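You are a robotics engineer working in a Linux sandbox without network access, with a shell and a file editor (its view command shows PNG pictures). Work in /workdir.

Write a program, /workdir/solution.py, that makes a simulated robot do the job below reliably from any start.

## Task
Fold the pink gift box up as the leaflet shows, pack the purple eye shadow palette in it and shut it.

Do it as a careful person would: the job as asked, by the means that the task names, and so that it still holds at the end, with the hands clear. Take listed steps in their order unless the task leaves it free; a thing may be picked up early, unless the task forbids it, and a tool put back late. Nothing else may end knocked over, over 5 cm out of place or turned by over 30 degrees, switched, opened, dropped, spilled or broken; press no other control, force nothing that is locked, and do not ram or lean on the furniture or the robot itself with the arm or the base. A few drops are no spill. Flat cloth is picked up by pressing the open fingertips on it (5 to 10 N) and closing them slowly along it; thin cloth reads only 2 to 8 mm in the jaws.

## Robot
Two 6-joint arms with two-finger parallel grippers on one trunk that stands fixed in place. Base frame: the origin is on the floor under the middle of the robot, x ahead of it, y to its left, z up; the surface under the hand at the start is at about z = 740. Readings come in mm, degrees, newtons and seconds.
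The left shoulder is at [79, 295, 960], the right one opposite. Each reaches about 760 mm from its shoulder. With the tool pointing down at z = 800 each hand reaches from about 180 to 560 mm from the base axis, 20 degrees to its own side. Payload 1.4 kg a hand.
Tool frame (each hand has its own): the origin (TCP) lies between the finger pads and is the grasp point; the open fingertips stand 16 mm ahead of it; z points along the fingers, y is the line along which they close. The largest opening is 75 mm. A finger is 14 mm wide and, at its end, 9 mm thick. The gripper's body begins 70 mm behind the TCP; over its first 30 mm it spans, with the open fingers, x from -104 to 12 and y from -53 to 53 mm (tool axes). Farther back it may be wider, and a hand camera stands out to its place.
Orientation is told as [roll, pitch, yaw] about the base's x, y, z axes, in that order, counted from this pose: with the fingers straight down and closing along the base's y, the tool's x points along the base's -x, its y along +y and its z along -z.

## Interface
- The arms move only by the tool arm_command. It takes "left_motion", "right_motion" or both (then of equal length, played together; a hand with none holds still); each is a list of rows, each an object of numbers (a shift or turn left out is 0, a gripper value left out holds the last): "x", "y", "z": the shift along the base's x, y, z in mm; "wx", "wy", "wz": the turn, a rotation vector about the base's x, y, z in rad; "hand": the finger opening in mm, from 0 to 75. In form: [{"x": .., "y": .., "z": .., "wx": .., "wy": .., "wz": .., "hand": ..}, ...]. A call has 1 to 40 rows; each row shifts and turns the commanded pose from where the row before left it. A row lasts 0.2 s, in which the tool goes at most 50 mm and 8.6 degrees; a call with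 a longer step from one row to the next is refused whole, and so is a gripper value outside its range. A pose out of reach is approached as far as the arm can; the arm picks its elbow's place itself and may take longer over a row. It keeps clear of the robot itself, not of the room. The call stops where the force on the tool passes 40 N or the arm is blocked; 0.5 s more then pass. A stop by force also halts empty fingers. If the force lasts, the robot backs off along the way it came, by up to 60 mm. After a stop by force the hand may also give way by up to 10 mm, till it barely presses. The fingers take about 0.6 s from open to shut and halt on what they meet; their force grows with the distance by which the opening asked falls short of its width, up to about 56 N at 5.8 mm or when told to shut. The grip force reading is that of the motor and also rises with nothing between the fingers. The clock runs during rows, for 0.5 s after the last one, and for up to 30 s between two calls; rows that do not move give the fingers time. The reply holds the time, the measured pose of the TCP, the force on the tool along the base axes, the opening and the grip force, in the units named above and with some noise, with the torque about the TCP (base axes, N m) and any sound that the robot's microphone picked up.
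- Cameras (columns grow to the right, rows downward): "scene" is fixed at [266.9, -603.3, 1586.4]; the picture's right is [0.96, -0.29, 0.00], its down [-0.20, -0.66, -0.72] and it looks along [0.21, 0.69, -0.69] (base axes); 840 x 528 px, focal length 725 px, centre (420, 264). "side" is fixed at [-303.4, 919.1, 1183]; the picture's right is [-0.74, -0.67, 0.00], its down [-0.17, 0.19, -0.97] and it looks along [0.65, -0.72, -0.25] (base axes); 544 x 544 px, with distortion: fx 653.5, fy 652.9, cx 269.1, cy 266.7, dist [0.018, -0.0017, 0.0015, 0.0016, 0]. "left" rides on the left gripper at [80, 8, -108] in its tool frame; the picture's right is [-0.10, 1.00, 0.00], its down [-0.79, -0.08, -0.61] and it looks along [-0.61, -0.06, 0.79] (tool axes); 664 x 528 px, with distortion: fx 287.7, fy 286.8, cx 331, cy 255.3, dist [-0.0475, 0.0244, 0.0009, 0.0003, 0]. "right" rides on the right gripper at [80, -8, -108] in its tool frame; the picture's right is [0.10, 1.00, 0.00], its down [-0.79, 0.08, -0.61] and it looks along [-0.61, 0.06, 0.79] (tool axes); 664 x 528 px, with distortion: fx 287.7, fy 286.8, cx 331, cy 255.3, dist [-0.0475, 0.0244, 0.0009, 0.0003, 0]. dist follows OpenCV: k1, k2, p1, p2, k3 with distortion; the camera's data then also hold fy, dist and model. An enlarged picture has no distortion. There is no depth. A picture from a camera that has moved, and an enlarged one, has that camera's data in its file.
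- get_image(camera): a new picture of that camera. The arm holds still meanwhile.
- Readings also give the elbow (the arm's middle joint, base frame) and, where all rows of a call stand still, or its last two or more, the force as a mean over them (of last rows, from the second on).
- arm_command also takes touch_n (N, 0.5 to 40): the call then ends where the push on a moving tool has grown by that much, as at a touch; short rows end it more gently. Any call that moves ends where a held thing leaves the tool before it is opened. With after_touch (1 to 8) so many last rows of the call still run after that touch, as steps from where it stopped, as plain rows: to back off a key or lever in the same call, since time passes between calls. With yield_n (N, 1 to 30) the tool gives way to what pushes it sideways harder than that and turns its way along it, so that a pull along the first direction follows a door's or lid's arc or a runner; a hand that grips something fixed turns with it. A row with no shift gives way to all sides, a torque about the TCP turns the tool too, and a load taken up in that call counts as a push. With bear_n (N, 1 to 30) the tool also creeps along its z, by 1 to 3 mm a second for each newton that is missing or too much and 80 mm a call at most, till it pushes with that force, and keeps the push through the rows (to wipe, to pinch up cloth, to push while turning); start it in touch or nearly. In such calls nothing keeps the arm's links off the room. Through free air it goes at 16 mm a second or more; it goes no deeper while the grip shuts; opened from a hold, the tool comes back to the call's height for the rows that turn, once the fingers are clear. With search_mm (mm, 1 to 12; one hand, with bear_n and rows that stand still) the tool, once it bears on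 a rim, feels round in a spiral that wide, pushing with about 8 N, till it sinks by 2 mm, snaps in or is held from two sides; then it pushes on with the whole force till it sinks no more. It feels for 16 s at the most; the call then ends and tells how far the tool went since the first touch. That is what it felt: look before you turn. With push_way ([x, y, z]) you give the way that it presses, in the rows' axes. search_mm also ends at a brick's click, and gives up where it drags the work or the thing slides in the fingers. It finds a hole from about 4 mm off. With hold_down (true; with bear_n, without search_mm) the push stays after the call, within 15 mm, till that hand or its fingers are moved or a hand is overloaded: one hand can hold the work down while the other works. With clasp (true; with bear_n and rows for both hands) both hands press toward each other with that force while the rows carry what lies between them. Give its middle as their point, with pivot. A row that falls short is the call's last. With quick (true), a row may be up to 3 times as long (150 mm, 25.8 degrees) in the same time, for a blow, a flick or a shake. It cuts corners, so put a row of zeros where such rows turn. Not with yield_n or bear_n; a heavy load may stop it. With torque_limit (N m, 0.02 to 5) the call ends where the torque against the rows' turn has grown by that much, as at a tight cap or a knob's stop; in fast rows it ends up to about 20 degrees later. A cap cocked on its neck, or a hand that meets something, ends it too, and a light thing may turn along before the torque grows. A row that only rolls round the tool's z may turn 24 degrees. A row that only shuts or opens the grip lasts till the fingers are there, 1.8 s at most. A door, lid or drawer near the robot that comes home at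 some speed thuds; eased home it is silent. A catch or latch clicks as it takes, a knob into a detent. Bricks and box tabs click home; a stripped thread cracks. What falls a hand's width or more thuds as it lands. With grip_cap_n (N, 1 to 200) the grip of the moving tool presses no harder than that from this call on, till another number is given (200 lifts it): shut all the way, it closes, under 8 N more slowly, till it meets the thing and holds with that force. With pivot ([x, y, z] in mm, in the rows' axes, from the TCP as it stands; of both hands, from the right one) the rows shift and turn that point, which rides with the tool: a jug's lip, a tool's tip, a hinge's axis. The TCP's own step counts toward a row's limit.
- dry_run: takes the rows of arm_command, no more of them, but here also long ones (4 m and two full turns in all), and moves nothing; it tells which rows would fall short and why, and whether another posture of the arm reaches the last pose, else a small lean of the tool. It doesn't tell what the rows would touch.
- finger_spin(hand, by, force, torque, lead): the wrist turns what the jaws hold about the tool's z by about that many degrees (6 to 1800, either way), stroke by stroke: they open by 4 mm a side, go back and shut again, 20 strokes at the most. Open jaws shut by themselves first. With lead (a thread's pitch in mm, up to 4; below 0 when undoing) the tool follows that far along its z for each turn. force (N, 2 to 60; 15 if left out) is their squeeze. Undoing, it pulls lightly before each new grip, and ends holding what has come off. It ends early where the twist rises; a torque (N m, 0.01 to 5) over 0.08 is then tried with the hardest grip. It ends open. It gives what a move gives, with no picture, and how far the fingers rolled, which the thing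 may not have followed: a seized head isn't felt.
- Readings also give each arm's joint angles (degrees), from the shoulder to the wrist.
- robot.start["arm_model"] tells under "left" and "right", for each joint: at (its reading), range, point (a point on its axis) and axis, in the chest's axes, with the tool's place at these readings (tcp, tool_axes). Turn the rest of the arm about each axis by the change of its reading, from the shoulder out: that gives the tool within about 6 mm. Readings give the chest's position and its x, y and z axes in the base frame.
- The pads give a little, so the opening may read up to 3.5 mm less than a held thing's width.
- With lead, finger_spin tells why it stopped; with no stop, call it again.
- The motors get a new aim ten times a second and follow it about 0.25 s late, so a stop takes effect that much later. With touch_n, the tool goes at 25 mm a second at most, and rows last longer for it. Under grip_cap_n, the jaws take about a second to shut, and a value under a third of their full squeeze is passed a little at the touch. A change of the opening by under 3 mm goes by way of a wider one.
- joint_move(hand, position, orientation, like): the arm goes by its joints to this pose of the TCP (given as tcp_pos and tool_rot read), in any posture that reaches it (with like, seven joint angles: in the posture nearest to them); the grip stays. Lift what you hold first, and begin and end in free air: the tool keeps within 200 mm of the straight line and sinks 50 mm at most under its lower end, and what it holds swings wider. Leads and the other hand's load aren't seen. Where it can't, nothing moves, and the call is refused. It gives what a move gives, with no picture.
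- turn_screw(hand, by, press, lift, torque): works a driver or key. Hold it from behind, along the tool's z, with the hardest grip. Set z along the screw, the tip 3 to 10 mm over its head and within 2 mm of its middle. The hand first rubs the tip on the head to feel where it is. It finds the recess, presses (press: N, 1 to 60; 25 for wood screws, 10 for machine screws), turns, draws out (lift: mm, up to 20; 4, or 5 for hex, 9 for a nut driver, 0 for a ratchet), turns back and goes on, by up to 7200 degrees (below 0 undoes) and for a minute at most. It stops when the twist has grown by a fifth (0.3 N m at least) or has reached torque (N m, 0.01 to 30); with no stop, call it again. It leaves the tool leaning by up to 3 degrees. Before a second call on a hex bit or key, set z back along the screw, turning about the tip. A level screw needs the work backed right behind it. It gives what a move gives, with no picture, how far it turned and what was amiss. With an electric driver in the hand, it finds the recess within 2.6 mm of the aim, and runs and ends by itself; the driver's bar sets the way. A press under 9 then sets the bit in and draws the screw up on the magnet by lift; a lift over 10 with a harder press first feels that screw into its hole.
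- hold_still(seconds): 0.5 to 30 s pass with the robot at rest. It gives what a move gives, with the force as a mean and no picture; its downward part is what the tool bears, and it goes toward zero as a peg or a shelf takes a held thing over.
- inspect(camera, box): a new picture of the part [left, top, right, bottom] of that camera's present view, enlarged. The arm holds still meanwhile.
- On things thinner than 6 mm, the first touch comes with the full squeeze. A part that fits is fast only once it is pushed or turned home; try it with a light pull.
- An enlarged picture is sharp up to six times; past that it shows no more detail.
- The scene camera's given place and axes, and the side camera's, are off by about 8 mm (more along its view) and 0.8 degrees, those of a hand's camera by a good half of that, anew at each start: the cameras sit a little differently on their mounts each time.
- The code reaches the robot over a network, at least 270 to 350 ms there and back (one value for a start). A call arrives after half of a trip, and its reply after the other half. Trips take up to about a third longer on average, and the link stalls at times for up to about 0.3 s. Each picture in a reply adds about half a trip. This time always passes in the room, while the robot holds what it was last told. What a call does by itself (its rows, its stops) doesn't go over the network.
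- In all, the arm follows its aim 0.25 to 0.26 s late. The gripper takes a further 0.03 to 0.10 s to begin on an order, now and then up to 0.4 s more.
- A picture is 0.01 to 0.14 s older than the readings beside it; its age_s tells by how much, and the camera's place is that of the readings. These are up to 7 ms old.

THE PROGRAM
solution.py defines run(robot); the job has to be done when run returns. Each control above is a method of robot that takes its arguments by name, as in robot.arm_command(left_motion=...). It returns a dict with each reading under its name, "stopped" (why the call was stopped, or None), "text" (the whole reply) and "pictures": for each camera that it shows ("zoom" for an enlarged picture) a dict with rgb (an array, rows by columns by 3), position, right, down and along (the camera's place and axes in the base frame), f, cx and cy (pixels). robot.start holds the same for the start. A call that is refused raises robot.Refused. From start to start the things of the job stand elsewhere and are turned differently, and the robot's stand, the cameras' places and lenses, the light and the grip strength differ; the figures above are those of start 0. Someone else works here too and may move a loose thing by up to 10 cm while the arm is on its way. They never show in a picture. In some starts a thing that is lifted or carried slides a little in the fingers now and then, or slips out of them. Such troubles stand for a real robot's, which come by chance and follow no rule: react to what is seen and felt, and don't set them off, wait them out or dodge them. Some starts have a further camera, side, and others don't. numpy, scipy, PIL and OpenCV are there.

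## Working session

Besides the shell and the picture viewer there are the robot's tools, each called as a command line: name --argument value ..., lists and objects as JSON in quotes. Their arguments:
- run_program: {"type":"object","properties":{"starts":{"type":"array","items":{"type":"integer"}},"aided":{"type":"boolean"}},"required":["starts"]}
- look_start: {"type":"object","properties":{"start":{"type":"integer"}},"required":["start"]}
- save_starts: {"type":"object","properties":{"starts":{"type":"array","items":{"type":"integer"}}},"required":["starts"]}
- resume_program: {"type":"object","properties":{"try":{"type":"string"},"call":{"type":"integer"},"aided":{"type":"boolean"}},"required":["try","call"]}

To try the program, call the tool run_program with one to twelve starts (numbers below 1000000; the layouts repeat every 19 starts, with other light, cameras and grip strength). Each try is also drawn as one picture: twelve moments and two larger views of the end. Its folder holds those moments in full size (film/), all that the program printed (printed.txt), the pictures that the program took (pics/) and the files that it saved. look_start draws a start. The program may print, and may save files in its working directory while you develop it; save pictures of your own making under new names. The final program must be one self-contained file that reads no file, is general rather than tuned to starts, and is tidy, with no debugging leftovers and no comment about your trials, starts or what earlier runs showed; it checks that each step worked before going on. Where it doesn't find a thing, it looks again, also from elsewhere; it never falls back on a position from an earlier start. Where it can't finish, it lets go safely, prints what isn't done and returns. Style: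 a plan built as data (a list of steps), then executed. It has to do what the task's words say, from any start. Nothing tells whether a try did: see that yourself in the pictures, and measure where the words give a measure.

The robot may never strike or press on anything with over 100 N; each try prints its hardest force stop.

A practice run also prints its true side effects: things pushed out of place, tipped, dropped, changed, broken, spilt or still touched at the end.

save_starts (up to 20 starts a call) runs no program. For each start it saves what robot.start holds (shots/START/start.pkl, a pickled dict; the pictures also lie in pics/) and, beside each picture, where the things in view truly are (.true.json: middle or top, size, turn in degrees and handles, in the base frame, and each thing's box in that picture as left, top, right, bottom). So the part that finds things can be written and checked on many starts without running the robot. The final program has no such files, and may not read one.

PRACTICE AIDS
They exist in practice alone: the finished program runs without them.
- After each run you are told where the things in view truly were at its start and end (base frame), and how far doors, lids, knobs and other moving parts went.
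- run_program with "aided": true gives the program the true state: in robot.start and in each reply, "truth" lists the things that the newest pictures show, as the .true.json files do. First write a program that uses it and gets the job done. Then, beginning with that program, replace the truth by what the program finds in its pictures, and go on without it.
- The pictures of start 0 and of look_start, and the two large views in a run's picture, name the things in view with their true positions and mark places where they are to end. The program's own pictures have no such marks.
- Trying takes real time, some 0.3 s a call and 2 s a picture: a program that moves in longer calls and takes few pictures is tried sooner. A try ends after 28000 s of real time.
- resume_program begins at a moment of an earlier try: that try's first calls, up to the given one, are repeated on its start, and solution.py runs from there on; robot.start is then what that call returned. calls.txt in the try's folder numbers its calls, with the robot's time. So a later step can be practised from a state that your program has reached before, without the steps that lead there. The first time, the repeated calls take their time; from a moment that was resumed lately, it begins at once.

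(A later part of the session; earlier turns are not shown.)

```bash
cd /workdir && cat skills.py
```

```text
from hands import *

Flap = namedtuple("Flap", "crease outward width")
FLAPS = {"sideR": Flap((76.5, 0), 0, 43), "sideL": Flap((-76.5, 0), 180, 43), "inner": Flap((0, -103), -90, 44),
         "front": Flap((0, -56.6), -90, 43.1), "back": Flap((0, 56.6), 90, 42.8)}
FRONT, STRIP, BACK, LID = 43.1, 6.6, 42.8, 103.1
FINGER, SPREAD = 8, 44
FACE = CARD / 2
FOR_SIDES, FOR_FRONT_EARS = vec(382, 113, 45), vec(336, 46, 19)
FOR_BACK_EARS, FOR_LID = vec(370, 108, -13), vec(376, 50, -5)
FOR_RIGHT_WING, FOR_LEFT_WING = vec(392, 35, 30), vec(395, 70, 145)


def ray(angle):
    """The direction of a panel that is turned up by this angle, in its crease's frame."""
    return vec(cosd(angle), 0, sind(angle))


class Folder(Hands):
    """The ways of bending the card. Each works in the frame of a crease: x outward, y along it, z up."""

    def hinge(self, name):
        return self.eyes.base() @ shift(*FLAPS[name].crease, FACE) @ rz(FLAPS[name].outward)

    def fold_side(self, name, to=153):
        """Bends a side further, in the way that its present angle allows."""
        self.eyes.moved.add(name)
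        rest = max(0, self.eyes.angles[name])
        if rest < 33:
            self.prise(name, rest)
        else:
            self.crease(name, rest, to)

    def prise(self, name, rest, span=76, most_tilt=48, start=38, end=90, speed=35, hand="left"):
        """One fingertip stands on the card while the other takes the flap's edge and rolls it up."""
        arm, H, width = self.arms[hand], self.hinge(name), FLAPS[name].width
        edge, lift = width * cosd(rest), max(width * sind(rest) - 1, 0)
        anchor, level, error, wide = edge - span, -2.3, 0, span - 1
        G = self.best_roll(hand, [H @ shift(anchor + 30, 0, z) @ ry(-t) for z, t in ((FACE, 0), (20, min(42, most_tilt)))])

        def stand(tilt, opening, z=FACE, x=None):
            return H @ shift(anchor if x is None else x, 0, z) @ ry(-tilt - error) @ shift(FINGER + opening / 2) @ G

        def press(T, force, at, hold_back=0, **options):
            return Way(T, H[:3, :3] @ vec(-hold_back, 0, -force), at=apply(H, (anchor + at, 0, FACE)), **options)

        def hook(angle, x):
            corner = width * ray(angle) - FACE * ray(angle + 90) - (x, 0, FACE)
            tilt = min(most_tilt, heading(corner[::2]) - np.degrees(np.arcsin(lift / np.linalg.norm(corner))))
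            return tilt, corner @ ray(tilt) - FINGER

        most_tilt = next((t for t in range(most_tilt, 20, -3) if arm.margin(stand(t, 45, x=anchor + 5), 18 * PRESS) > 2), 20)
        self.travel(hand, stand(level, wide, 12 + lift), wide)
        self.must(**{hand: [Way(stand(level, wide, 1), speed=30), press(stand(level, wide, 1), 12, 32)]})
        error = np.clip(np.degrees(np.arcsin(H[:3, 0] @ arm.pose()[:3, 2])) - level, -3, 3)
        apart, near = stand(level, wide), stand(level, span - FINGER)
        self.go(hand, press(apart, 16, 12), press(apart, 16, 12, opening=0), press(near, 16, 9, time=1.2), cap=7)
        for _ in range(2):
            if self.go(hand, press(near, 23, 6, 3), press(near, 23, 6, 3, opening=0, time=0.4), cap=15 if rest < 5 else 12):
                break
        self.show("shut", hand, H, name)
        if arm.width < span - 24:
            raise Trouble("the fingers missed the edge")
        anchor = edge - FINGER - arm.width
        stroke = [hook(angle, anchor) for angle in (np.linspace(3, start, 4) if rest < 5 else np.linspace(rest + 3, end, 6))]
        self.go(hand, *[press(stand(t, w), min(22, 11 / sind(max(t, 5))), 2, 3, speed=speed) for t, w in stroke])
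        self.show("roll", hand, H, name)
        T = arm.pose()
        self.go(hand, Way(arm.goal, arm.push, opening=75), Way(T, speed=100), cap=200)
        self.fly(hand, Way(shift(z=25) @ T, speed=100), Way(stand(0, 75, 55, -25), speed=100))

    def crease(self, name, rest, to, hand="left"):
        """One fingertip stands on the card while the other draws the half-raised flap over toward it."""
        H, width = self.hinge(name), FLAPS[name].width
        anchor = max(-50, width * cosd(rest) - 76)
        G = self.best_roll(hand, [H @ shift(anchor + 30, 0, FACE) @ ry(-tilt) for tilt in (0, 20)])

        def draw(angle, clear=0, time=0):
            tilt = np.interp(angle - min(rest, 65), (0, 35), (3, 20))
            foot = -FACE * ray(angle + 90) - (anchor, 0, FACE)
            contact = min(width, -(foot @ ray(tilt + 90)) / (ray(angle) @ ray(tilt + 90)))
            opening = min(75, max((foot + r * ray(angle)) @ ray(tilt) for r in (contact, width)) - FINGER + clear)
            at = apply(H, (anchor + 2 + np.interp(angle, (90, 160), (0, 0.25)) * (opening + 6), 0, FACE))
            T = H @ shift(anchor, 0, FACE) @ ry(-tilt) @ shift(FINGER + opening / 2) @ G
            push = H[:3, :3] @ vec(-1, 0, -np.interp(angle, (50, 75), (20, 15)))
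            return Way(T, push, opening=round(opening), at=at, time=time)

        start, back = draw(rest, 14), 0.58 * to
        self.travel(hand, shift(z=width + 8) @ start.T, start.opening)
        self.must(20, **{hand: [Way(start.T, speed=50), start]})
        self.must(**{hand: [start, draw(rest, time=1)] + [draw(angle, time=0.8) for angle in np.linspace(rest, to, 7)[1:]]})
        self.show("over", hand, H, name)
        self.body.wait(8)
        self.go(hand, *[draw(angle, time=0.4) for angle in np.linspace(to, back, 4)[1:]], draw(back, 12, 0.4))
        self.go(hand, Way(draw(back, 12).T, speed=100))
        self.fly(hand, Way(draw(back, 12).T @ shift(z=-48), speed=100))

    def turn_ear(self, name, to):
        """Pinches an ear and turns it in with the wrist, while the other hand holds the blank down."""
        self.eyes.moved.add(name)
        at_back, side = name.startswith("b"), 1 if name.endswith("R") else -1
        hand, holder, end = ("left", "right", 1) if at_back else ("right", "left", -1)
        B, rest, back = self.eyes.base(), self.eyes.angles[name] + 2, 0.58 * to + 3
        H = B @ shift(side * 76.5, end * 53.2, FACE) @ ry(side * 3)
        leaning = shift(*B[:3, 0] * side * 32 * sind(87 - self.eyes.angles["side" + name[-1]]))

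        def grip(angle, roll, z=19):
            return H @ rz(end * (90 + side * angle)) @ shift(52 if roll and at_back else 42, 0, z) @ rz(roll) @ DOWN

        roll = max((0, 180), key=lambda r: min(self.arms[hand].margin(grip(angle, r)) for angle in np.linspace(rest, to, 9)))
        K = self.hover(holder, (25, 150), 20) if holder == "left" else self.hover(holder, (0, -120), -20)
        self.travel(hand, leaning @ grip(rest, roll, 58), 36)
        self.body.settle(hand, 2)
        self.pinch(hand, leaning @ grip(rest, roll), 36)
        self.show("pinch", hand, B, name, "side" + name[-1])
        turn = [Way(grip(angle, roll), speed=100) for angle in np.linspace(rest + 18, to, 9)]
        self.must(**{holder: [Way(K, speed=40), Way(K, 12 * PRESS)],
                     hand: [Way(leaning @ grip(rest, roll), time=1.2), Way(grip(rest, roll))] + turn})
        self.show("bent", hand, B, name, "side" + name[-1])
        self.body.wait(7)
        self.go(hand, *[Way(grip(angle, roll), speed=100) for angle in np.linspace(to - 10, back, 5)])
        self.body.free(**{holder: [Way(K, speed=100), Way(shift(z=10) @ K)],
                          hand: [Way(grip(back, roll), opening=26, time=0.6), Way(grip(back, roll, 58), speed=100)]})

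    def lift_inner(self):
        """Lifts the inner wall's edge off the table, far enough for a finger to get under it."""
        self.eyes.moved.add("inner")
        self.prise("inner", max(0, self.eyes.curl()), span=73, most_tilt=27, start=48, end=52, speed=30)

    def shovel(self, to=72, hand="right", holder="left"):
        """One fingertip goes under the lifted inner wall and raises the whole front."""
        self.eyes.moved |= {"front", "inner"}
        H, curl, hold, rest = self.hinge("front"), self.eyes.curl(), vec(0, 0, -20), 0.575 * (to - 13)
        R, G = H[:3, :3], self.best_roll(hand, [H @ shift(x, 0, z) @ ry(50) for x, z in ((100, 10), (0, 70))])

        def tip(x, z, push=(0, 0, 0), time=0):
            return Way(H @ shift(x, 0, z) @ ry(50) @ shift(-27) @ G, push, time=time)

        def arc(wall, strain):
            inner = wall + curl + 0.6 * strain
            x, _, z = FRONT * ray(wall) + STRIP * ray(wall + 0.3 * strain) + 18 * ray(inner) - FACE * ray(inner + 90)
            force = 11.6 * strain / np.interp(inner, (35, 50, 130), (85, 67, 63))
            return tip(x, max(z, 5), R @ ray(wall + 90 + 0.4 * (inner - wall)) * force, 0.6)

        K = self.hover(holder, (0, 2), 25)
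        self.travel(hand, tip(106, 14).T, 54)
        self.body.settle(hand, 1.5)
        self.must(**{holder: [Way(K, speed=40), Way(K, hold)], hand: [tip(103, 4.6, (0, 0, -2))]})
        lifting = [tip(76, 4.6, R @ vec(-1, 0, -1), 0.8)] + [arc(a, min(a, 0.425 * a + 7.5)) for a in np.linspace(8, to, 9)]
        self.must(**{hand: lifting, holder: self.resisting(K, lifting)})
        self.show("up", hand, H, "inner", "fearL", "fearR")
        self.body.wait(5)
        self.must(**{hand: [arc(a, a - rest) for a in np.linspace(to, rest, 4)[1:]], holder: [Way(K, hold, time=1.8)]})
        self.body.free(**{hand: [Way(shift(*R @ vec(45, 0, 8)) @ self.arms[hand].goal, speed=100)],
                          holder: [Way(K, speed=100), Way(shift(z=10) @ K)]})
        self.eyes.angles.update(front=48, **curled(curl + 4))

    @staticmethod
    def resisting(K, ways):
        """Way points of the hand that holds the base down against these of the other."""
        return [Way(K, vec(0, 0, -20) - way.push[:3] * (0.4, 0.4, 0), time=way.time) for way in ways]

    def front_angles(self, front, curl):
        """The front wall's angle and curl; seen end-on they are vague, so near the usual ones these weigh more."""
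        seen, usual = vec(self.eyes.angles["front"], self.eyes.curl()), vec(front, curl)
        return usual + 0.25 * (seen - usual) if (np.abs(seen - usual) < (7, 16)).all() else seen

    def nip(self, hand="right"):
        """Pinches the inner wall together with the narrow top strip, and bends the strip's own crease."""
        self.eyes.moved |= {"front", "inner"}
        arm, H, (front, curl) = self.arms[hand], self.hinge("front"), self.front_angles(47.5, 18)
        start, back = front + curl, min(front + 58, 102)
        G = self.best_roll(hand, [H @ shift(35, 0, z) @ ry(90 - a) for a, z in ((start, 30), (100, 15))]) @ shift(8)

        def grip(wall, inner, off=0):
            return H @ shift(*FRONT * ray(wall)) @ ry(90 - inner) @ shift(z=off + 1) @ G

        def turn(wall, inner, force, speed=60):
            return Way(grip(wall, inner), H[:3, :3] @ vec(0.1, 0, -1) * force, moment=-H[:3, 1] * 20 * force, speed=speed)

        to = next((a for a in range(118, 90, -2) if arm.margin(grip(12, a), turn(12, a, 20).push) > 2), 90)
        self.travel(hand, grip(front, start, 56), 32)
        self.go(hand, Way(grip(front, start, 16)))
        self.body.settle(hand)
        self.pinch(hand, grip(front, start), 32)
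        self.show("pinch", hand, H, "inner")
        bend = zip((25, 15, 10, 10), np.linspace(start + 15, to, 4), (16, 20, 20, 20))
        self.must(**{hand: [turn(front - 8, start + 6, 12)] + [turn(*point, 70) for point in bend]})
        self.show("bent %d" % to, hand, H, "inner")
        self.body.wait(5)
        self.go(hand, Way(grip(front - 4, back), PRESS, speed=70), Way(grip(front - 4, back), opening=40, time=0.6))
        self.fly(hand, Way(grip(front, back, 56), speed=100))
        self.eyes.angles.update(front=36, **curled(66))

    def roll(self, wall=85, hand="right", holder="left"):
        """One fingertip backs the front wall, the other curls the inner wall over, and they close on both."""
        self.eyes.moved |= {"front", "inner"}
        H, start = self.hinge("front"), min(100, self.front_angles(38, 64)[1])
        R, top = H[:3, :3], curled(start)["top"]
        G = self.best_roll(hand, [H @ shift(x, 0, z) @ ry(tilt) for x, z, tilt in ((50, 40, 50), (0, 15, 0))])

        def tips(upper, tilt, opening, on_upper=np.zeros(3), on_lower=np.zeros(3), time=0.5):
            push = np.r_[R @ (on_upper + on_lower), R @ np.cross(ray(180 - tilt) * opening / 2, on_upper - on_lower)]
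            return Way(H @ shift(*upper) @ ry(tilt) @ shift(opening / 2) @ G, push, opening=round(opening), time=time)

        def backing(angle):
            return 29 * ray(angle) - FACE * ray(angle + 90)

        def raising(angle, moment):
            share = np.interp(angle, (74, 85), (0, 0.8))
            forces = ray(angle + start + 90) * (1 - share) * moment / 55, vec(-1, 0, -0.2) * share * moment / 29
            return tips(backing(angle) + 40 * ray(128), 52, 40, *forces, time=0.7)

        def curling(curl):
            strip = np.interp(curl - start, (0, 45), (top, 88))
            upper = FRONT * ray(wall) + STRIP * ray(wall + strip) + 26 * ray(wall + curl) - FACE * ray(wall + curl + 90)
            apart = upper - backing(wall)
            tilt = max(4, heading((-apart[0], apart[2])))
            opening = apart @ ray(wall + 90) / cosd(tilt - 90 + wall)
            on_upper = ray(wall + curl + 90) * min(1, (curl - start) / 50) * 230 / 26
            support = max(0, 190 + np.cross(upper, on_upper)[1]) / ((upper - opening * ray(180 - tilt)) @ ray(wall))
            on_lower = support * (ray(wall + 90) - ray(wall) * np.interp(curl, (95, 120), (0.2, 0.55)))
            return tips(upper, tilt, opening, on_upper, on_lower)

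        def down(force):
            return Way(H @ shift(-12, 0, 8) @ G, force * PRESS[:3], moment=-H[:3, 1] * 20 * force, opening=30, time=1.4)

        self.travel(hand, tips(vec(72, 0, 25) + 40 * ray(128), 52, 40).T, 40)
        self.body.settle(hand, 1.5)
        K = self.hover(holder, (0, 2), 25)
        self.must(200, **{holder: [Way(K, speed=40), Way(K, 20 * PRESS)]})
        up = [Way(tips(vec(44, 0, 24) + 40 * ray(128), 52, 40).T, time=0.8), raising(64, 70), raising(74, 135), raising(wall, 190)]
        for ways in (up, [curling(curl) for curl in np.linspace(start + 8, 112, 5)]):
            self.must(**{hand: ways, holder: self.resisting(K, ways)})
            self.show("curl", hand, H, "inner", "fearL", "fearR", "sideL", "sideR")
        self.go(holder, Way(K, speed=100))
        self.fly(holder, Way(K @ shift(z=-50)), Way(shift(*R @ vec(-80, 0, 0)) @ K @ shift(z=-50), speed=150))
        self.go(hand, down(8))
        self.show("curl", hand, H, "inner", "fearL", "fearR", "sideL", "sideR")
        for force in (12, 17):
            if (inv(H) @ self.arms[hand].pose())[2, 3] > 20:
                self.go(hand, down(force))
                self.show("harder", hand, H, "inner", "fearL", "fearR", "sideL", "sideR")
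        self.clinch(hand, H, G)

    def clinch(self, hand, H, G):
        """Squeezes the front wall and the inner wall together and eases off, so that the tabs drop into their slots."""
        arm = self.arms[hand]
        for opening in (20, 13, 9, 5.5, 9, 5.5, 9, 13):
< truncated lines 250-312 >
..., opening=14, time=0.8), Way(edge @ G, opening=5, time=0.8), cap=200)
        self.show("hold", holder, self.hinge("front"), "inner")
        if self.arms[holder].width < 6:
            raise Trouble("the fingers missed the front wall")
        behind, hold = pair(start, clear=18)
        self.must(**{holder: [hold]})
        self.show("tipped", holder, self.hinge("front"), "inner", "back", "lid")
        self.travel(hand, behind.T @ shift(z=-65), 0)
        self.must(**{hand: [behind]})
        stiffness = 6 if start > 10 else 220
        both([pair(a, min(220, stiffness * (a - start))) for a in np.linspace(start, 90, 11)] + [pair(90, 280, flex=8)])
        self.show("upright", hand, self.hinge("back"), "back", "lid", "flap")
        self.body.wait(8)
        both([pair(80, 135), pair(65, 70), pair(50), pair(50, clear=15)])
        self.go(holder, Way(edge @ G, speed=100), Way(edge @ G, opening=36, time=0.8))
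        self.body.free(**{hand: [Way(self.arms[hand].goal @ shift(z=-65), speed=100)],
                          holder: [Way(shift(z=45) @ edge @ G, speed=100)]})

    def on_lid(self, back):
        """The frame of the lid's crease, turned with the lid, when the back wall stands at this angle."""
        return self.hinge("back") @ ry(-back) @ shift(BACK) @ ry(-self.eyes.angles["lid"])

    def turn_wing(self, name, to=157):
        """Pinches a wing of the raised lid from above and turns it in with the wrist, while the other hand holds the base."""
        self.eyes.moved |= {name, "back"}
        hand, side = ("left", 1) if name == "wingR" else ("right", -1)
        H = self.on_lid(self.eyes.angles["back"]) @ shift(73, -side * 72) @ rz(-side * 90)
        holder, rest, back = OTHER[hand], max(0, self.eyes.angles[name]), 0.58 * to + 3

        def grip(angle, off=0):
            return H @ ry(-angle) @ shift(32) @ rx(-side * 90) @ ry(20) @ shift(z=off) @ DOWN

        K = self.hover(holder, (0, 0), -26)
        self.travel(hand, grip(rest, 45), 36)
        self.body.settle(hand)
        self.pinch(hand, grip(rest), 36)
        self.show("pinch", hand, H, name, "back", "lid", "flap")
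        turn = [Way(grip(angle), moment=-H[:3, 1] * 130, speed=100) for angle in np.linspace(rest + 18, to, 9)]
        self.must(**{holder: [Way(K, speed=40), Way(K, 18 * PRESS)], hand: [Way(grip(rest), time=1.8)] + turn})
        self.show("bent", hand, H, name, "back", "lid", "flap")
        self.body.wait(9)
        self.go(hand, *[Way(grip(angle), speed=100) for angle in np.linspace(to - 10, back, 5)])
        self.body.free(**{holder: [Way(K, time=1.2), Way(K @ shift(z=-50), speed=100)],
                          hand: [Way(grip(back), opening=26, time=0.6), Way(grip(back, 45), speed=100)]})

    def turn_flap(self, to=118, low=28, hand="left"):
        """Pinches the flap and turns it in; as the wrist alone cannot turn so far, the box rocks back meanwhile."""
        self.eyes.moved |= {"flap", "back"}
        H, up, rest, back = self.hinge("back"), self.eyes.angles["back"], max(0, self.eyes.angles["flap"]), 0.54 * to

        def grip(wall, flap, off=0):
            return self.on_lid(wall) @ shift(LID) @ ry(90 - flap) @ shift(z=14) @ rx(-20) @ shift(z=off)

        G = self.best_roll(hand, [grip(up, rest), grip(low, to)])

        def turn(flap, begin, moment):
            wall = np.interp(flap, (begin, to), (up, low))
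            return Way(grip(wall, flap) @ G, (0, 0, -moment / (BACK + LID) / cosd(wall)), moment=-H[:3, 1] * moment, speed=80)

        self.travel(hand, grip(up, rest, 45) @ G, 40)
        self.body.settle(hand, 2)
        self.pinch(hand, grip(up, rest) @ G, 40)
        self.show("pinch", hand, H, "flap", "back", "lid")
        self.must(**{hand: [turn(flap, rest, 200) for flap in np.linspace(rest + 14, to, 7)]})
        self.show("bent", hand, H, "flap", "back", "lid")
        self.body.wait(8)
        self.go(hand, *[turn(flap, back, 200 * (flap - back) / (to - back)) for flap in np.linspace(to, back, 5)[1:]])
        self.fly(hand, Way(grip(up, back) @ G, opening=40, time=0.6), Way(grip(up, back, 42) @ G, speed=100))

    def shut_lid(self, hand="left"):
        """Lays open fingertips flat on the lid and presses it level, once its flap is inside the box."""
        self.eyes.moved |= {"back", "lid"}
        push, back, lid = self.lid_pusher(hand, SPREAD), self.eyes.angles["back"], self.eyes.angles["lid"]

        def iron(slope, force, moment, forward, time=0.8):
            return push(90, 90 - slope, 67, force, (sind(slope) - forward / force) / cosd(slope), at=moment / force, time=time)

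        if back + lid < 155:
            self.tuck(hand, push, iron)
        else:
            self.travel(hand, push(90, min(90, back + lid - 90), 67, clear=15).T, SPREAD)
        self.go(hand, iron(3, 12, 550, 1), iron(0, 15, 760, 0))
        self.body.wait(2)
        self.show("held", "lid", self.hinge("back"))
        self.go(hand, push(90, 90, 67, speed=100))
        self.fly(hand, push(90, 90, 67, clear=45))

    def tuck(self, hand, push, iron, up=27, bent=110):
        """One hand lowers the lid; the other first keeps the box from sliding and then tucks the flap in."""
        H, other, (back, lid, flap) = self.hinge("back"), OTHER[hand], map(self.eyes.angles.get, ("back", "lid", "flap"))
        R, G = H[:3, :3], self.best_roll(other, [H @ shift(-121, 0, 5) @ ry(-45), H @ shift(-110, 0, 70) @ ry(-24)])
        stop, behind = H @ shift(-121, 0, 4.2) @ ry(-45) @ G, push(back, lid, 67, clear=15).T

        def on_flap(slope, flap, force, clear=0, spot=26, **options):
            way = 180 - slope + flap
            point = BACK * ray(90) + LID * ray(180 - slope) + spot * ray(way) - (FACE + clear) * ray(way + 90)
            return Way(H @ shift(*point) @ ry(-24) @ shift(-FINGER) @ G, R @ ray(-12) * force, **options)

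        self.travel(other, shift(*R @ vec(-6, 0, 10)) @ stop, 0)
        self.body.settle(other)
        self.travel(hand, behind @ shift(z=-35), SPREAD)
        self.must(**{other: [Way(stop, speed=40), Way(stop, 14 * PRESS)], hand: [Way(behind)]})
        self.show("stop", "lid", H)
        ways = [push(a, lid, 67, min(200, 4.5 * (a - back)) / 110, 0.45, time=0.7) for a in np.linspace(back, 90, 4)[1:]]
        for slope, *load in ((76, 3.8, 255, 3.3), (60, 3.6, 240, 2.3), (45, 4, 225, 1.8), (35, 6, 220, 2)):
            ways += [iron(slope, *load, 0.9)] * int(slope < 85 - lid)
        self.must(200, **{hand: ways + [iron(up, 10, 220, 2.2, 0.9)]})
        self.show("lower", "lid", H)
        if (inv(H) @ self.arms[hand].pose())[2, 3] < 51:
            raise Trouble("a fingertip slid off the lid")
        self.go(other, Way(stop, speed=100))
        ready = on_flap(up, flap, 0, 12)
        around = shift(*R @ vec(-35, 0, 25)) @ stop, shift(*R @ vec(-28, 0, 12)) @ ready.T
        self.fly(other, *[Way(T, speed=120) for T in around], ready)
        self.body.settle(other)
        self.show("ready", "lid", H)
        force = 4.2 * (bent - min(flap, 70)) / 26
        stroke = list(zip(np.linspace(flap, bent, 4), np.linspace(0, force, 4)))
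        self.must(**{other: [on_flap(up, a, f, time=0.7) for a, f in stroke],
                     hand: [iron(up, 10, 170, 2.2 + f / 2, 0.7) for _, f in stroke]})
        self.show("tuck", "lid", H)
        for _ in range(3):
            lag = R[:, 0] @ gap(self.arms[other].pose(), self.arms[other].goal)[:3]
            if lag < 1.5:
                break
            force += min(2.5, lag / 2)
            self.must(**{other: [on_flap(up, bent, force, time=0.6)], hand: [iron(up, 10, 170, 2.2 + force / 2, 0.6)]})
            self.show("more", "lid", H)
        for extra in (0.5, 2.5, 4.5):
            self.must(**{other: [on_flap(slope, bent, force + extra, spot=spot, time=0.8) for slope, spot in ((22, 26), (17, 21))],
                         hand: [iron(slope, 10, 240, 2.2 + force / 2) for slope in (21, 14.5)]})
            self.show("sink", "lid", H)
            if heading(-(R.T @ self.arms[hand].pose()[:3, 2])[::-2]) < 17:
                break
        else:
            raise Trouble("the flap did not go in")
        out = [on_flap(17, bent, force, spot=9, time=0.8), on_flap(17, bent - 8, 0, spot=9, time=0.8),
               on_flap(17, bent - 8, 0, 15, 1, time=0.6)]
        self.must(**{other: out, hand: [iron(13, 10, 280, 2.2 + force / 2), iron(11, 10, 330, 2), iron(9, 10, 380, 1.5, 0.6)]})
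        self.show("in", "lid", H)
        self.go(other, Way(shift(*R @ vec(-45, 0, 10)) @ self.arms[other].goal, speed=100))

    def repose(self, goal):
        """Pinches a standing side and slides the box toward a place, as far as one wrist can."""
        turn, (start, end) = wrap(goal[2] - self.eyes.box[2]), (apply(flat(p), MIDDLE) for p in (self.eyes.box, goal))
        moves, options = [shift(*start + u * (end - start)) @ rz(u * turn) @ shift(*-start) for u in np.linspace(0, 1, 21)], []
        for name, (hand, arm), roll in product(("sideL", "sideR"), self.arms.items(), (90, -90)):
            rest, path = self.eyes.angles[name], []
            G = self.hinge(name) @ ry(90 - min(90, rest + 4)) @ shift(z=24) @ rz(roll) @ DOWN
            if rest < 50 or arm.margin(G @ shift(z=-40)) < 4:
                continue
            for T in (shift(z=3) @ move @ G for move in moves):
                if min(arm.margin(T), arm.margin(T @ shift(z=-40))) < 4 or path and abs(arm.solve(T)[5] - arm.solve(path[-1])[5]) > 60:
                    break
                path.append(T)
            options += [(n + min(map(arm.margin, path[:n])) / 100, hand, G, path[:n]) for n in range(len(path), 2, -5)]
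        for _, hand, G, path in sorted(options, key=first, reverse=True):
            self.give_way(OTHER[hand])
            if self.can_pass(hand, G @ shift(z=-35), G, *path[::3], path[-1], path[-1] @ shift(z=-40)):
                break
        else:
            raise Trouble("no hand can move the box")
        self.travel(hand, G @ shift(z=-35), 40)
        self.pinch(hand, G, 40)
        B, T = moves[len(path) - 1] @ self.eyes.base(), shift(z=-3) @ path[-1]
        self.must(**{hand: [Way(P, speed=100) for P in path]})
        self.eyes.box = vec(*B[:2, 3], heading(B[:2, 0]))
        self.body.settle(hand, 2)
        self.go(hand, Way(T, time=0.4), Way(T, opening=40, time=0.6))
        self.fly(hand, Way(T @ shift(z=-40), speed=100))

    def palette_grips(self, place, goal, most_lean=30, spare=3):
        """The right hand's poses for taking the palette at one place and leaving it at another, the most upright first."""
        arm = self.arms["right"]
        for lean, roll, turn in product((0, 10, -10, 20, -18, 30), (0, 180), (0, 180)):
            G = rz(roll) @ shift(z=4 + abs(lean) / 8) @ ry(-lean) @ DOWN
            ends = flat(place) @ G, flat(goal) @ rz(turn) @ G
            if abs(lean) <= most_lean and min(arm.margin(shift(z=z) @ T) for T in ends for z in (0, 60)) > spare:
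                yield ends

    def can_carry(self, place, goal, most_lean, spare=3):
        return any(self.palette_grips(place, goal, most_lean, spare))

    def reach_palette(self, goal, hand="right"):
        """The open hand comes to stand over the palette and looks at it; returns the poses for taking and leaving it, if any."""
        for _ in range(3):
            place = self.eyes.palette
            for take, leave in self.palette_grips(place, goal):
                if all(self.can_pass(hand, shift(z=45) @ T, T) for T in (take, leave)):
                    break
            else:
                return None
            self.travel(hand, shift(z=50) @ take, 75)
            seen = self.eyes.palette_below(hand)
            self.show("palette", None if seen is None else (seen - place).round(1))
            if seen is None:
                break
            moved, self.eyes.palette = vec(*(seen - place)[:2], wrap(2 * (seen - place)[2]) / 2), seen
            if np.linalg.norm(moved[:2]) < 9 and abs(moved[2]) < 8:
                return flat(place + moved) @ inv(flat(place)) @ take, leave
        raise Trouble("the palette is not where it was")

    def free_palette(self):
        """Slides the palette over bare table to the nearest place where the fingers can take it."""
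        now, paths = self.eyes.palette, np.array(list(product(range(-160, 161, 20), range(-160, 161, 20), [0])), float)
        for path in sorted(paths[np.linalg.norm(paths, axis=1) > 30], key=np.linalg.norm):
            room = min(self.eyes.room_for(now + path / 2), self.eyes.room_for(now + path), self.eyes.finger_room(now + path) - 15)
            if room > 0 and self.can_carry(now + path, FOR_LID, 30, 8):
                ahead = np.clip(apply(rz(-now[2]), path), (-28, -10, PALETTE[2]), (28, 10, PALETTE[2]))
                self.show("free", now, path)
                return self.pull(*self.reach_over(["right"], [apply(flat(now), ahead)], path))
        raise Trouble("there is no place to slide the palette to")

    def move_palette(self, goal, floor=0):
        """Carries the palette to a place and says so; where the fingers cannot take it, only slides it to where they can."""
        grips = self.reach_palette(goal)
        if grips is None or self.eyes.finger_room(self.eyes.palette) < 4:
            self.free_palette()
            return False
        self.carry(grips[0], shift(z=floor) @ grips[1])
        return True

    def centre_palette(self, hand="right"):
        """Says whether a palette that slipped into the box lies clear of the wings and the flap; if not, slides it to the middle."""
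        grips = self.reach_palette(self.eyes.box)
        x, y, _ = apply(inv(self.eyes.base()) @ flat(self.eyes.palette), PALETTE_CORNERS).T
        clear = np.abs(x).max() < 67 and -40 < y.min() and y.max() < 54
        if grips and not clear:
            T = shift(z=PALETTE[2] - 2) @ grips[0]
            self.go(hand, Way(shift(z=25) @ T, opening=0, time=1))
            self.pull(hand, T, apply(rz(self.eyes.box[2]), (-x.mean(), 4 - y.mean(), 0)))
        return clear

    def carry(self, take, leave, hand="right"):
        """Picks the palette up across its width and lays it down elsewhere, or back if the way is barred."""
        arm = self.arms[hand]
        self.go(hand, Way(shift(z=30) @ take))
        self.body.settle(hand)
        self.must(25, **{hand: [Way(take), Way(take, opening=0, time=1)]})
        self.show("grip", hand, flat(self.eyes.palette))
        for T in (leave, take):
            if not 48 < arm.width < 58:
                raise Trouble("the fingers do not hold the palette")
            with suppress(Trouble, self.body.robot.Refused):
                self.travel(hand, shift(z=55) @ T, height=TABLE + 62)
                break
        self.body.settle(hand)
        self.go(hand, Way(T, speed=40))
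        self.show("down", hand, T)
        self.go(hand, Way(T, opening=66, time=0.8), cap=200)
        self.fly(hand, Way(shift(z=60) @ T, speed=80))
        self.show("left")
```

```bash
cd /workdir && sed -n 248,314p skills.py
```

```text
        arm = self.arms[hand]
        for opening in (20, 13, 9, 5.5, 9, 5.5, 9, 13):
            self.go(hand, Way(H @ shift(FACE - max(opening, 9.6) / 2, 0, 6) @ G, opening=opening, time=0.8))
            self.show("clinch", hand, H, "inner")
        self.go(hand, Way(arm.goal, opening=24, time=1))
        self.fly(hand, Way(shift(z=70) @ arm.goal))

    def squeeze_front(self, hand="right"):
        """The front stands and its inner wall hangs over the ears: closes the fingers on both."""
        self.eyes.moved |= {"front", "inner"}
        H = self.hinge("front")
        G = self.best_roll(hand, [H @ shift(-20, 0, z) for z in (6, 80)])
        self.travel(hand, H @ shift(-11, 0, 65) @ G, 36)
        self.body.settle(hand)
        down = [Way(H @ shift(-12, 0, z) @ G, (0, 0, -force), moment=-H[:3, 1] * 100, opening=opening, time=0.8)
                for z, opening, force in ((22, 32, 7), (8, 30, 5))]
        self.must(200, **{hand: [Way(H @ shift(-11, 0, 30) @ G, opening=36)] + down})
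        self.clinch(hand, H, G)

    def press_front(self, hand="right"):
        """Presses on top of the rolled front wall, which clicks its tabs home."""
        self.eyes.moved |= {"front", "inner"}
        H = self.hinge("front")
        T = H @ shift(-5, 0, 45) @ self.best_roll(hand, [H @ shift(z=45)])
        self.travel(hand, shift(z=15) @ T, 0)
        self.body.settle(hand)
        self.go(hand, Way(T, speed=40), Way(T, 23 * PRESS, time=2.4))
        self.show("press", hand, H, "inner")
        self.go(hand, Way(T, speed=100))
        self.fly(hand, Way(shift(z=35) @ T))

    def lid_pusher(self, hand, opening):
        """Makes way points of fingertips on the outside of the lid: the upper one leads, then both lie flat on it."""
        H = self.hinge("back")
        G = self.best_roll(hand, [H @ shift(x, 0, z) @ ry(tilt) for x, z, tilt in ((150, 40, 45), (20, 110, 45), (-40, 45, 0))])

        def push(back, lid, spot, force=0, drag=0, clear=0, at=None, **options):
            slope = back + lid
            hinge = BACK * ray(back) - (FACE + clear) * ray(slope + 90)
            T = H @ shift(*hinge + spot * ray(slope)) @ ry(min(180 - slope, 45)) @ shift(FINGER + opening / 2) @ G
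            force = H[:3, :3] @ (ray(slope + 90) - drag * ray(slope)) * force
            return Way(T, force, at=apply(H, hinge + (at or spot) * ray(slope)), opening=opening, **options)

        return push

    def stand_back(self, hand="left", holder="right"):
        """One hand tips the box by its front wall, so that the other gets behind the lid and can push the back wall upright."""
        self.eyes.moved.add("back")
        push, start, lid = self.lid_pusher(hand, 0), max(0, self.eyes.angles["back"]), self.eyes.angles["lid"]
        edge, crease = self.hinge("front") @ shift(FACE, 0, -FACE), self.hinge("back")[:3, 3]
        G = shift(-FACE - STRIP / 2, 0, 21) @ self.best_roll(holder, [edge @ ry(tip) @ shift(z=21) for tip in (0, 45)])

        def pair(back, moment=0, clear=0, flex=0):
            tipped, spot = edge @ ry(max(0, 45 - back)), np.interp(back, (45, 85), (92, 70))
            way = push(max(45, back), lid + flex, spot, moment / (BACK + spot), 0.3, clear, time=0.6)
            way.T = shift(*apply(tipped @ inv(edge), crease) - crease) @ way.T
            hold = Way(tipped @ G, -way.push[:3], at=way.T[:3, 3], time=0.6)
            hold.push += PRESS * np.interp(back, (35, 50), (3, 8))
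            return way, hold

        def both(pairs):
            self.must(**dict(zip((hand, holder), zip(*pairs))))

        self.travel(holder, shift(z=40) @ edge @ G, 36)
        self.go(holder, Way(edge @ G), Way(edge @ G, opening=14, time=0.8), Way(edge @ G, opening=5, time=0.8), cap=200)
        self.show("hold", holder, self.hinge("front"), "inner")
        if self.arms[holder].width < 6:
```

```bash
cd /workdir && cat hands.py && cat see.py
```

```text
from see import *

OTHER = {"left": "right", "right": "left"}
REST = {"left": shift(340, 330, 985) @ rz(-80) @ ry(-10) @ DOWN,
        "right": shift(330, -255, 1010) @ rz(78) @ ry(-22) @ DOWN}
SLIDING_POSTURES = ((0, 0), (12, 0), (24, 0), (36, 0), (-25, 90), (-25, -90))
LOOKOUTS = (shift(90, 0, 0), shift(-10, -50, 30), shift(40, 50, 30))


class Hands:
    """Moves of the arms that all of the work shares."""

    def __init__(self, body, eyes):
        self.body, self.eyes, self.arms = body, eyes, body.arms

    def go(self, hand, *ways, cap=None):
        return self.body.move(cap, **{hand: ways})

    def fly(self, hand, *ways):
        return self.body.free(**{hand: ways})

    def must(self, cap=None, **ways):
        """A move of one hand or both that has to get through."""
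        if not self.body.move(cap, **ways):
            raise Trouble("a move was stopped")

    def best_roll(self, hand, poses):
        """Of the two ways round to set the fingers across a crease, the one that suits the arm."""
        return max((rz(roll) @ DOWN for roll in (90, -90)), key=lambda G: min(self.arms[hand].margin(T @ G) for T in poses))

    def route(self, hand, T, opening=None, height=None):
        """Way points up, over (turning the wrist the way its range allows) and down to a pose."""
        arm, ways = self.arms[hand], []
        height = height or (815 if self.eyes.angles["back"] < 10 else 900)

        def above(P):
            for inward in np.arange(0, 0.3, 0.02):
                U = shift(*(arm.root[:2, 3] - P[:2, 3]) * inward, max(0, height - P[2, 3])) @ P
                for out in (0, 20, 40, 60):
                    if arm.margin(shift(out) @ U) > 1:
                        return shift(out) @ U
            raise Trouble("there is no way for the %s arm" % hand)

        step = gap(arm.goal, T)
        if np.linalg.norm(step[:2]) >= 25 or np.linalg.norm(step[3:]) >= 40:
            ways.append(Way(above(arm.goal), speed=150))
            start, end = (arm.plan(above(P), np.zeros(6))[0] for P in (arm.goal, T))
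            for q in np.linspace(start, end, int(np.abs(end - start).max() // 15) + 2)[1:]:
                ways.append(Way(above(arm.true_pose(q, arm.levers(q)[1])), opening=opening, speed=200))
        return ways + [Way(T, opening=opening, speed=120)]

    def travel(self, hand, T, opening=None, height=None):
        if not self.fly(hand, *self.route(hand, T, opening, height)):
            raise Trouble("the %s arm was stopped on its way" % hand)

    def can_pass(self, hand, start, *poses):
        try:
            return self.body.allows(hand, self.route(hand, start) + [Way(T) for T in poses])
        except Trouble:
            return False

    def hover(self, hand, spot, lean):
        """Closed fingertips come to stand just over a spot of the blank; returns their pose on it."""
        place = self.eyes.base() @ twist((*spot, CARD + 1, -lean, 0, 0))
        T = max((place @ rz(turn) @ DOWN for turn in (0, 180)), key=self.arms[hand].margin)
        self.travel(hand, shift(z=10) @ T, 0)
        return T

    def pinch(self, hand, T, opening):
        """Closes the fingers gently on a standing piece of card."""
        self.go(hand, Way(T, opening=opening), Way(T, opening=9, time=0.8), Way(T, opening=0, time=0.4), cap=200)
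        for _ in range(3):
            if self.arms[hand].width > CARD:
                self.go(hand, Way(T, opening=0, time=0.8))
        if self.arms[hand].width < 0.7:
            raise Trouble("the fingers missed the card")

    def let_go(self):
        """Opens the fingers, eases off and draws both hands back."""
        for hand, arm in self.arms.items():
            T = arm.pose()
            if T[2, 3] > 900:
                continue
            back = max((T @ shift(z=-40), shift(z=40) @ T, T @ shift(z=-20)), key=lambda U: min(2, arm.margin(U)))
            opening = min(75, arm.width + 22) if arm.width > 0.7 else None
            with suppress(Trouble, self.body.robot.Refused):
                self.go(hand, Way(arm.goal, arm.push, opening=opening, time=0.6), Way(T, speed=100), cap=200)
                self.fly(hand, Way(back))

    def park(self, hand, offset):
        if np.abs(gap(self.arms[hand].goal, offset @ REST[hand])).max() > 0.5 or self.arms[hand].opening != 75:
            self.travel(hand, offset @ REST[hand], 75)
            self.arms[hand].trim(0.4)

    def give_way(self, hand):
        """An idle arm swings out to its own side, so that the other can reach across."""
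        arm = self.arms[hand]
        self.park(hand, arm.root @ rz(-20 * arm.sign) @ inv(arm.root))

    def rest(self, offset=np.eye(4)):
        """Brings both hands to the places from which they watch the work, the working ones first."""
        for attempt in range(4):
            heights = {hand: arm.goal[2, 3] for hand, arm in self.arms.items()}
            try:
                for hand in sorted(HANDS, key=lambda h: (heights[h] < 950, heights[h]), reverse=attempt % 2 == 0):
                    self.park(hand, offset)
                return
            except (Trouble, self.body.robot.Refused):
                self.let_go()
        raise Trouble("the arms cannot get back")

    def search(self, find, what):
        """Looks for something from the resting places and, failing that, from elsewhere."""
        for offset in (np.eye(4), *LOOKOUTS):
            self.rest(offset)
            if find():
                return self.rest()
        raise Trouble("%s is nowhere to be seen" % what)

    def reach_over(self, hands, spots, path):
        """Closed fingertips come to stand over a spot, the earlier in the list the better, from which they can follow a path."""
        options = []
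        for hand, (rank, spot), (lean, roll) in product(hands, enumerate(spots), SLIDING_POSTURES):
            arm = self.arms[hand]
            T = shift(*spot) @ rz(heading(spot - arm.root[:3, 3])) @ ry(-lean) @ rz(roll) @ DOWN
            margin = min(arm.margin(shift(*part * path + (0, 0, z)) @ T) for part in (0, 1) for z in (-15, 60))
            options.append((min(20, margin) - abs(lean) / 4 - 1.5 * rank, hand, T))
        for _, hand, T in sorted(options, key=first, reverse=True):
            if self.can_pass(hand, shift(z=45) @ T, T, shift(*path) @ T):
                self.travel(hand, shift(z=45) @ T, 0)
                return hand, T, path
        raise Trouble("no hand reaches that far")

    def pull(self, hand, T, path):
        """Presses closed fingertips on something and slides it along a path."""
        arm, press = self.arms[hand], vec(0, 0, -8)
        for _ in range(2):
            self.must(**{hand: [Way(T), Way(T, press)]})
            T = shift(z=arm.pose()[2, 3] - T[2, 3]) @ T
        self.show("press", hand, self.eyes.base())
        push = press + 3.6 * path / np.linalg.norm(path)
        self.go(hand, Way(T, push), Way(shift(*path) @ T, push))
        T = arm.pose()
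        self.go(hand, Way(T, speed=100))
        self.fly(hand, Way(shift(z=40) @ T, speed=100))

    def reach_blank(self):
        spots = [apply(self.eyes.base(), (0, y, CARD)) for y in (78, 0, 150, -78)]
        return self.reach_over(HANDS, spots, np.r_[CENTRE - self.eyes.middle(), 0])

    def drag(self):
        """Slides the flat blank to the middle of the workplace; if it seems to have moved meanwhile, looks anew first."""
        before, stroke = self.eyes.middle(), self.reach_blank()
        if self.eyes.find_blank(("scene",)) and np.linalg.norm(self.eyes.middle() - before) > 30:
            self.search(self.eyes.find_blank, "the box")
            stroke = self.reach_blank()
        self.pull(*stroke)

    def survey_poses(self, hand, dice):
        """Varied postures from which a hand's camera has the blank in view."""
        arm, poses = self.arms[hand], []
        while len(poses) < 8:
            T = shift(*vec(365, 130 if hand == "left" else 50) + dice.uniform(-70, 70, 2), dice.uniform(790, 850))
            T = T @ rx(dice.uniform(-30, 30)) @ ry(dice.uniform(-25, 10)) @ rz(dice.uniform(-130, 130)) @ DOWN
            eye, along = (T @ arm.mount)[:3, 3], (T @ arm.mount)[:3, 2]
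            seen = eye[:2] - 0.6 * along[:2] * (eye[2] - TABLE) / along[2]
            if arm.margin(T) > 10 and eye[2] > 850 and eye[0] > 230 and np.linalg.norm(seen - CENTRE) < 130:
                poses.append(T)
        return sorted(poses, key=lambda T: arm.solve(T)[5])

    def touch(self, hand):
        """Feels the height of the flat blank, lightly and then hard."""
        arm, spot = self.arms[hand], apply(self.eyes.base(), MIDDLE) + (10, -55, CARD)
        T = shift(*spot) @ rz(heading(spot - arm.root[:3, 3])) @ ry(-12) @ DOWN
        self.travel(hand, shift(z=15) @ T, 0)
        self.must(**{hand: [Way(T, speed=40)]})
        for force in (6, 12, 22):
            self.must(**{hand: [Way(T, (0, 0, -force))]})
            self.eyes.touches.append((hand, arm.q.copy(), arm.strain()))
        self.go(hand, Way(T, speed=100))
        self.fly(hand, Way(shift(z=20) @ T, speed=100))

    def measure_arms(self):
        """Looks at the flat blank from many postures and touches it, to learn where the hands truly are."""
        eyes, dice = self.eyes, np.random.RandomState(1)
        eyes.shots, eyes.touches = [], []
        for hand in HANDS:
            self.arms[hand].recalibrate(CAL_MEAN)
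            for T in self.survey_poses(hand, dice):
                self.travel(hand, T, 75)
                eyes.survey(hand, eyes.view(hand))
            self.rest()
        if min(sum(shot[0] == hand for shot in eyes.shots) for hand in HANDS) < 5 or eyes.calibrate().max() > 8:
            raise Trouble("the pictures of the blank do not agree")
        self.rest()
        for hand in HANDS:
            eyes.survey(hand, eyes.close_view(hand))
        for hand in HANDS:
            self.touch(hand)
            self.rest()
        misses = eyes.calibrate()
        self.show("cal", len(misses), misses.max().round(1), eyes.box, misses[-6:], *[self.arms[h].cal[[8, 24]] for h in HANDS])
        if misses.max() > 8:
            raise Trouble("the touches and the pictures do not agree")
        self.rest()
        eyes.fix_cameras()

    def show(self, *a): pass
from track import *

FINGER_ENDS = np.array([(x, y, 0) for x in (-7, 7) for y in (-8, 8)])
ZOOM = {"left": (370, 294), "right": (265, 211)}
PICTURE = vec(664, 528)


class Eyes:
    """What is known of the box and the palette, and the ways to find it out."""

    def __init__(self, body):
        self.robot, self.arms = body.robot, body.arms
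        self.box = self.palette = self.doubted = self.room = None
        self.angles, self.moved = dict.fromkeys(HINGES, 0.0), set()
        self.fix = {hand: np.eye(4) for hand in HANDS}
        self.shots, self.touches = [], []

    def base(self):
        return flat(self.box)

    def middle(self):
        return apply(self.base(), MIDDLE)[:2]

    def curl(self):
        """How far the inner wall is turned against the front wall."""
        return self.angles["top"] + self.angles["inner"]

    def palette_in_box(self):
        return self.angles["back"] > 30 and np.linalg.norm((self.palette - self.box)[:2]) < 55

    def camera(self, hand):
        return self.arms[hand].pose() @ self.arms[hand].camera()

    def view(self, camera):
        view = View(self.robot.get_image(camera=camera)["pictures"][camera])
        if camera in HANDS:
            view.pose = self.camera(camera)
        return view

    def close_view(self, hand):
        """An enlarged picture of the box from a hand's camera."""
        lens, size, pose = self.robot.start["pictures"][hand], vec(*ZOOM[hand]), self.camera(hand)
        P = apply(inv(pose) @ self.base(), (CORNERS @ frames(self.angles).transpose(0, 2, 1))[..., :3].reshape(-1, 3))
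        uv = lens["f"] * P[:, :2] / np.maximum(P[:, 2:], 1) + (lens["cx"], lens["cy"])
        corner = np.clip((uv.min(0) + uv.max(0) - size) / 2, 0, PICTURE - size).round()
        box = [int(side) for side in np.r_[corner, corner + size]]
        view = View(self.robot.inspect(camera=hand, box=box)["pictures"]["zoom"])
        view.pose = pose @ self.fix[hand]
        return view

    def find_blank(self, cameras=("scene", "left", "right")):
        """Finds the flat blank anywhere on the table."""
        found = []
        for camera in cameras:
            found += search_table([self.view(camera)], self.angles)
            if found[-1][0] > 0.9:
                break
        score, place = max(found, key=first)
        if score > 0.7:
            self.box = place
        return score > 0.7

    def find_box(self):
        """Follows the box from where it was; failing that, searches the table for it."""
        views = [self.close_view(hand) for hand in HANDS]
        fits = [track(views, self.box, self.angles, self.moved)]
        self.show("fit", views, fits[0])
        if fits[0][0] < 0.92:
            fits.append(track(views, fits[0][1], self.angles, HINGES))
        if max(map(first, fits)) < 0.88:
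            wide = [self.view(hand) for hand in HANDS]
            guesses = [track(wide, place, self.angles, self.moved) for _, place in search_table(wide, self.angles, 3)]
            known, self.box = self.box, max(guesses, key=first)[1]
            fits.append(track([self.close_view(hand) for hand in HANDS], self.box, self.angles, self.moved))
            self.box = known
        quality, place, angles = max(fits, key=first)
        if quality > 0.75:
            self.box, self.angles, self.moved = vec(*place[:2], wrap(place[2])), angles, set()
        return quality > 0.75

    def find_palette(self):
        """Finds the palette in the box or on the table, and notes where the table is free."""
        for camera in ("right", "scene", "left"):
            table = TableView(self.view(camera))
            in_box = camera == "right" and self.angles["back"] > 30 and table.palette_share(self.box) > 0.25
            place = self.box.copy() if in_box else table.find_palette(self.palette)
            if place is not None:
                self.palette, self.room = place, table.room(place)
                return True
        return False

    def palette_below(self, hand):
        """The palette's place as a hand over it sees it. If glare hides it, two looks from afar that agree will do."""
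        seen = TableView(self.view(hand), self.palette_in_box()).find_palette(self.palette)
        if seen is None and self.doubted is not None and np.linalg.norm((self.palette - self.doubted)[:2]) < 8:
            seen = self.palette
        self.doubted = self.palette if seen is None else None
        return seen

    def room_for(self, place):
        """How much room the palette, and the hand that holds it, would have at a place."""
        distances = []
        for plan, half in zip(self.room, (PALETTE[:2] + (0, 8), (100, 40))):
            x, y = np.int32((rim_of(place, half) - AREA[:2]) / CELL).T
            distances.append(plan[y.clip(0, plan.shape[0] - 1), x.clip(0, plan.shape[1] - 1)].min())
        return min(distances[0], 10 + 2 * distances[1])

    def finger_room(self, place):
        """How far the box's standing parts stay from open fingers that take the palette at a place."""
        P = np.einsum("nij,nj->ni", (inv(flat(place)) @ self.base() @ frames(self.angles))[RIM_PANEL], RIM)
        return (np.abs(P[P[:, 2] > 8, :2]) - (50, 52)).max(1).min(initial=99)

    def survey(self, hand, view):
        """Measures the hand camera's pose over the flat blank and keeps it for the calibration."""
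        arm, place = self.arms[hand], slide([view], self.box, self.angles)[1]
        correction, covariance = align(view, place, (15.0, 4.0), (40, 30, 15, 8, 4, 3))
        if correction is not None:
            weight = np.linalg.inv(np.linalg.cholesky(covariance + np.diag(np.repeat((0.5, 0.15), 3) ** 2)))
            self.shots.append((hand, arm.q.copy(), arm.levers(arm.q)[1], inv(flat(place)) @ view.pose @ correction, weight))

    def calibrate(self, may_drop=True):
        """Fits the errors of both arms to the touches and the surveyed camera poses, bar an odd one; returns what each misses."""
        arms, guess = self.arms, self.box

        def split(x):
            return {h: CAL_MEAN + CAL_SPREAD * part for h, part in zip(HANDS, np.split(x[3:], 2))}, guess + x[:3] * (20, 20, 5)

        def misses(x):
            cal, box = split(x)
            seen = [weight @ untwist(inv(flat(box) @ pose) @ arms[h].true_pose(q, load, cal[h]) @ arms[h].camera(cal[h]))
                    for h, q, load, pose, weight in self.shots]
            felt = [[2 * (apply(arms[h].true_pose(q, load, cal[h]), FINGER_ENDS)[:, 2].min() - TABLE - CARD)]
                    for h, q, load in self.touches]
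            return seen + felt

        start = np.concatenate([np.zeros(3)] + [(arms[h].cal - CAL_MEAN) / CAL_SPREAD for h in HANDS])
        x = least_squares(lambda x: np.concatenate(misses(x) + [x]), start, max_nfev=6).x
        cal, self.box = split(x)
        for hand in HANDS:
            arms[hand].recalibrate(cal[hand])
        missed = np.array([np.linalg.norm(miss) for miss in misses(x)])
        worst = missed[:len(self.shots)].argmax()
        if may_drop and missed[worst] > 5:
            del self.shots[worst]
            return self.calibrate(False)
        return missed

    def fix_cameras(self):
        """Takes out what error is left of the resting cameras' poses."""
        for hand in HANDS:
            correction = align(self.close_view(hand), self.box, (1.0, 0.3), (15, 8, 4, 3))[0]
            if correction is not None:
                self.fix[hand] = self.fix[hand] @ correction

    def show(self, *a): pass
```

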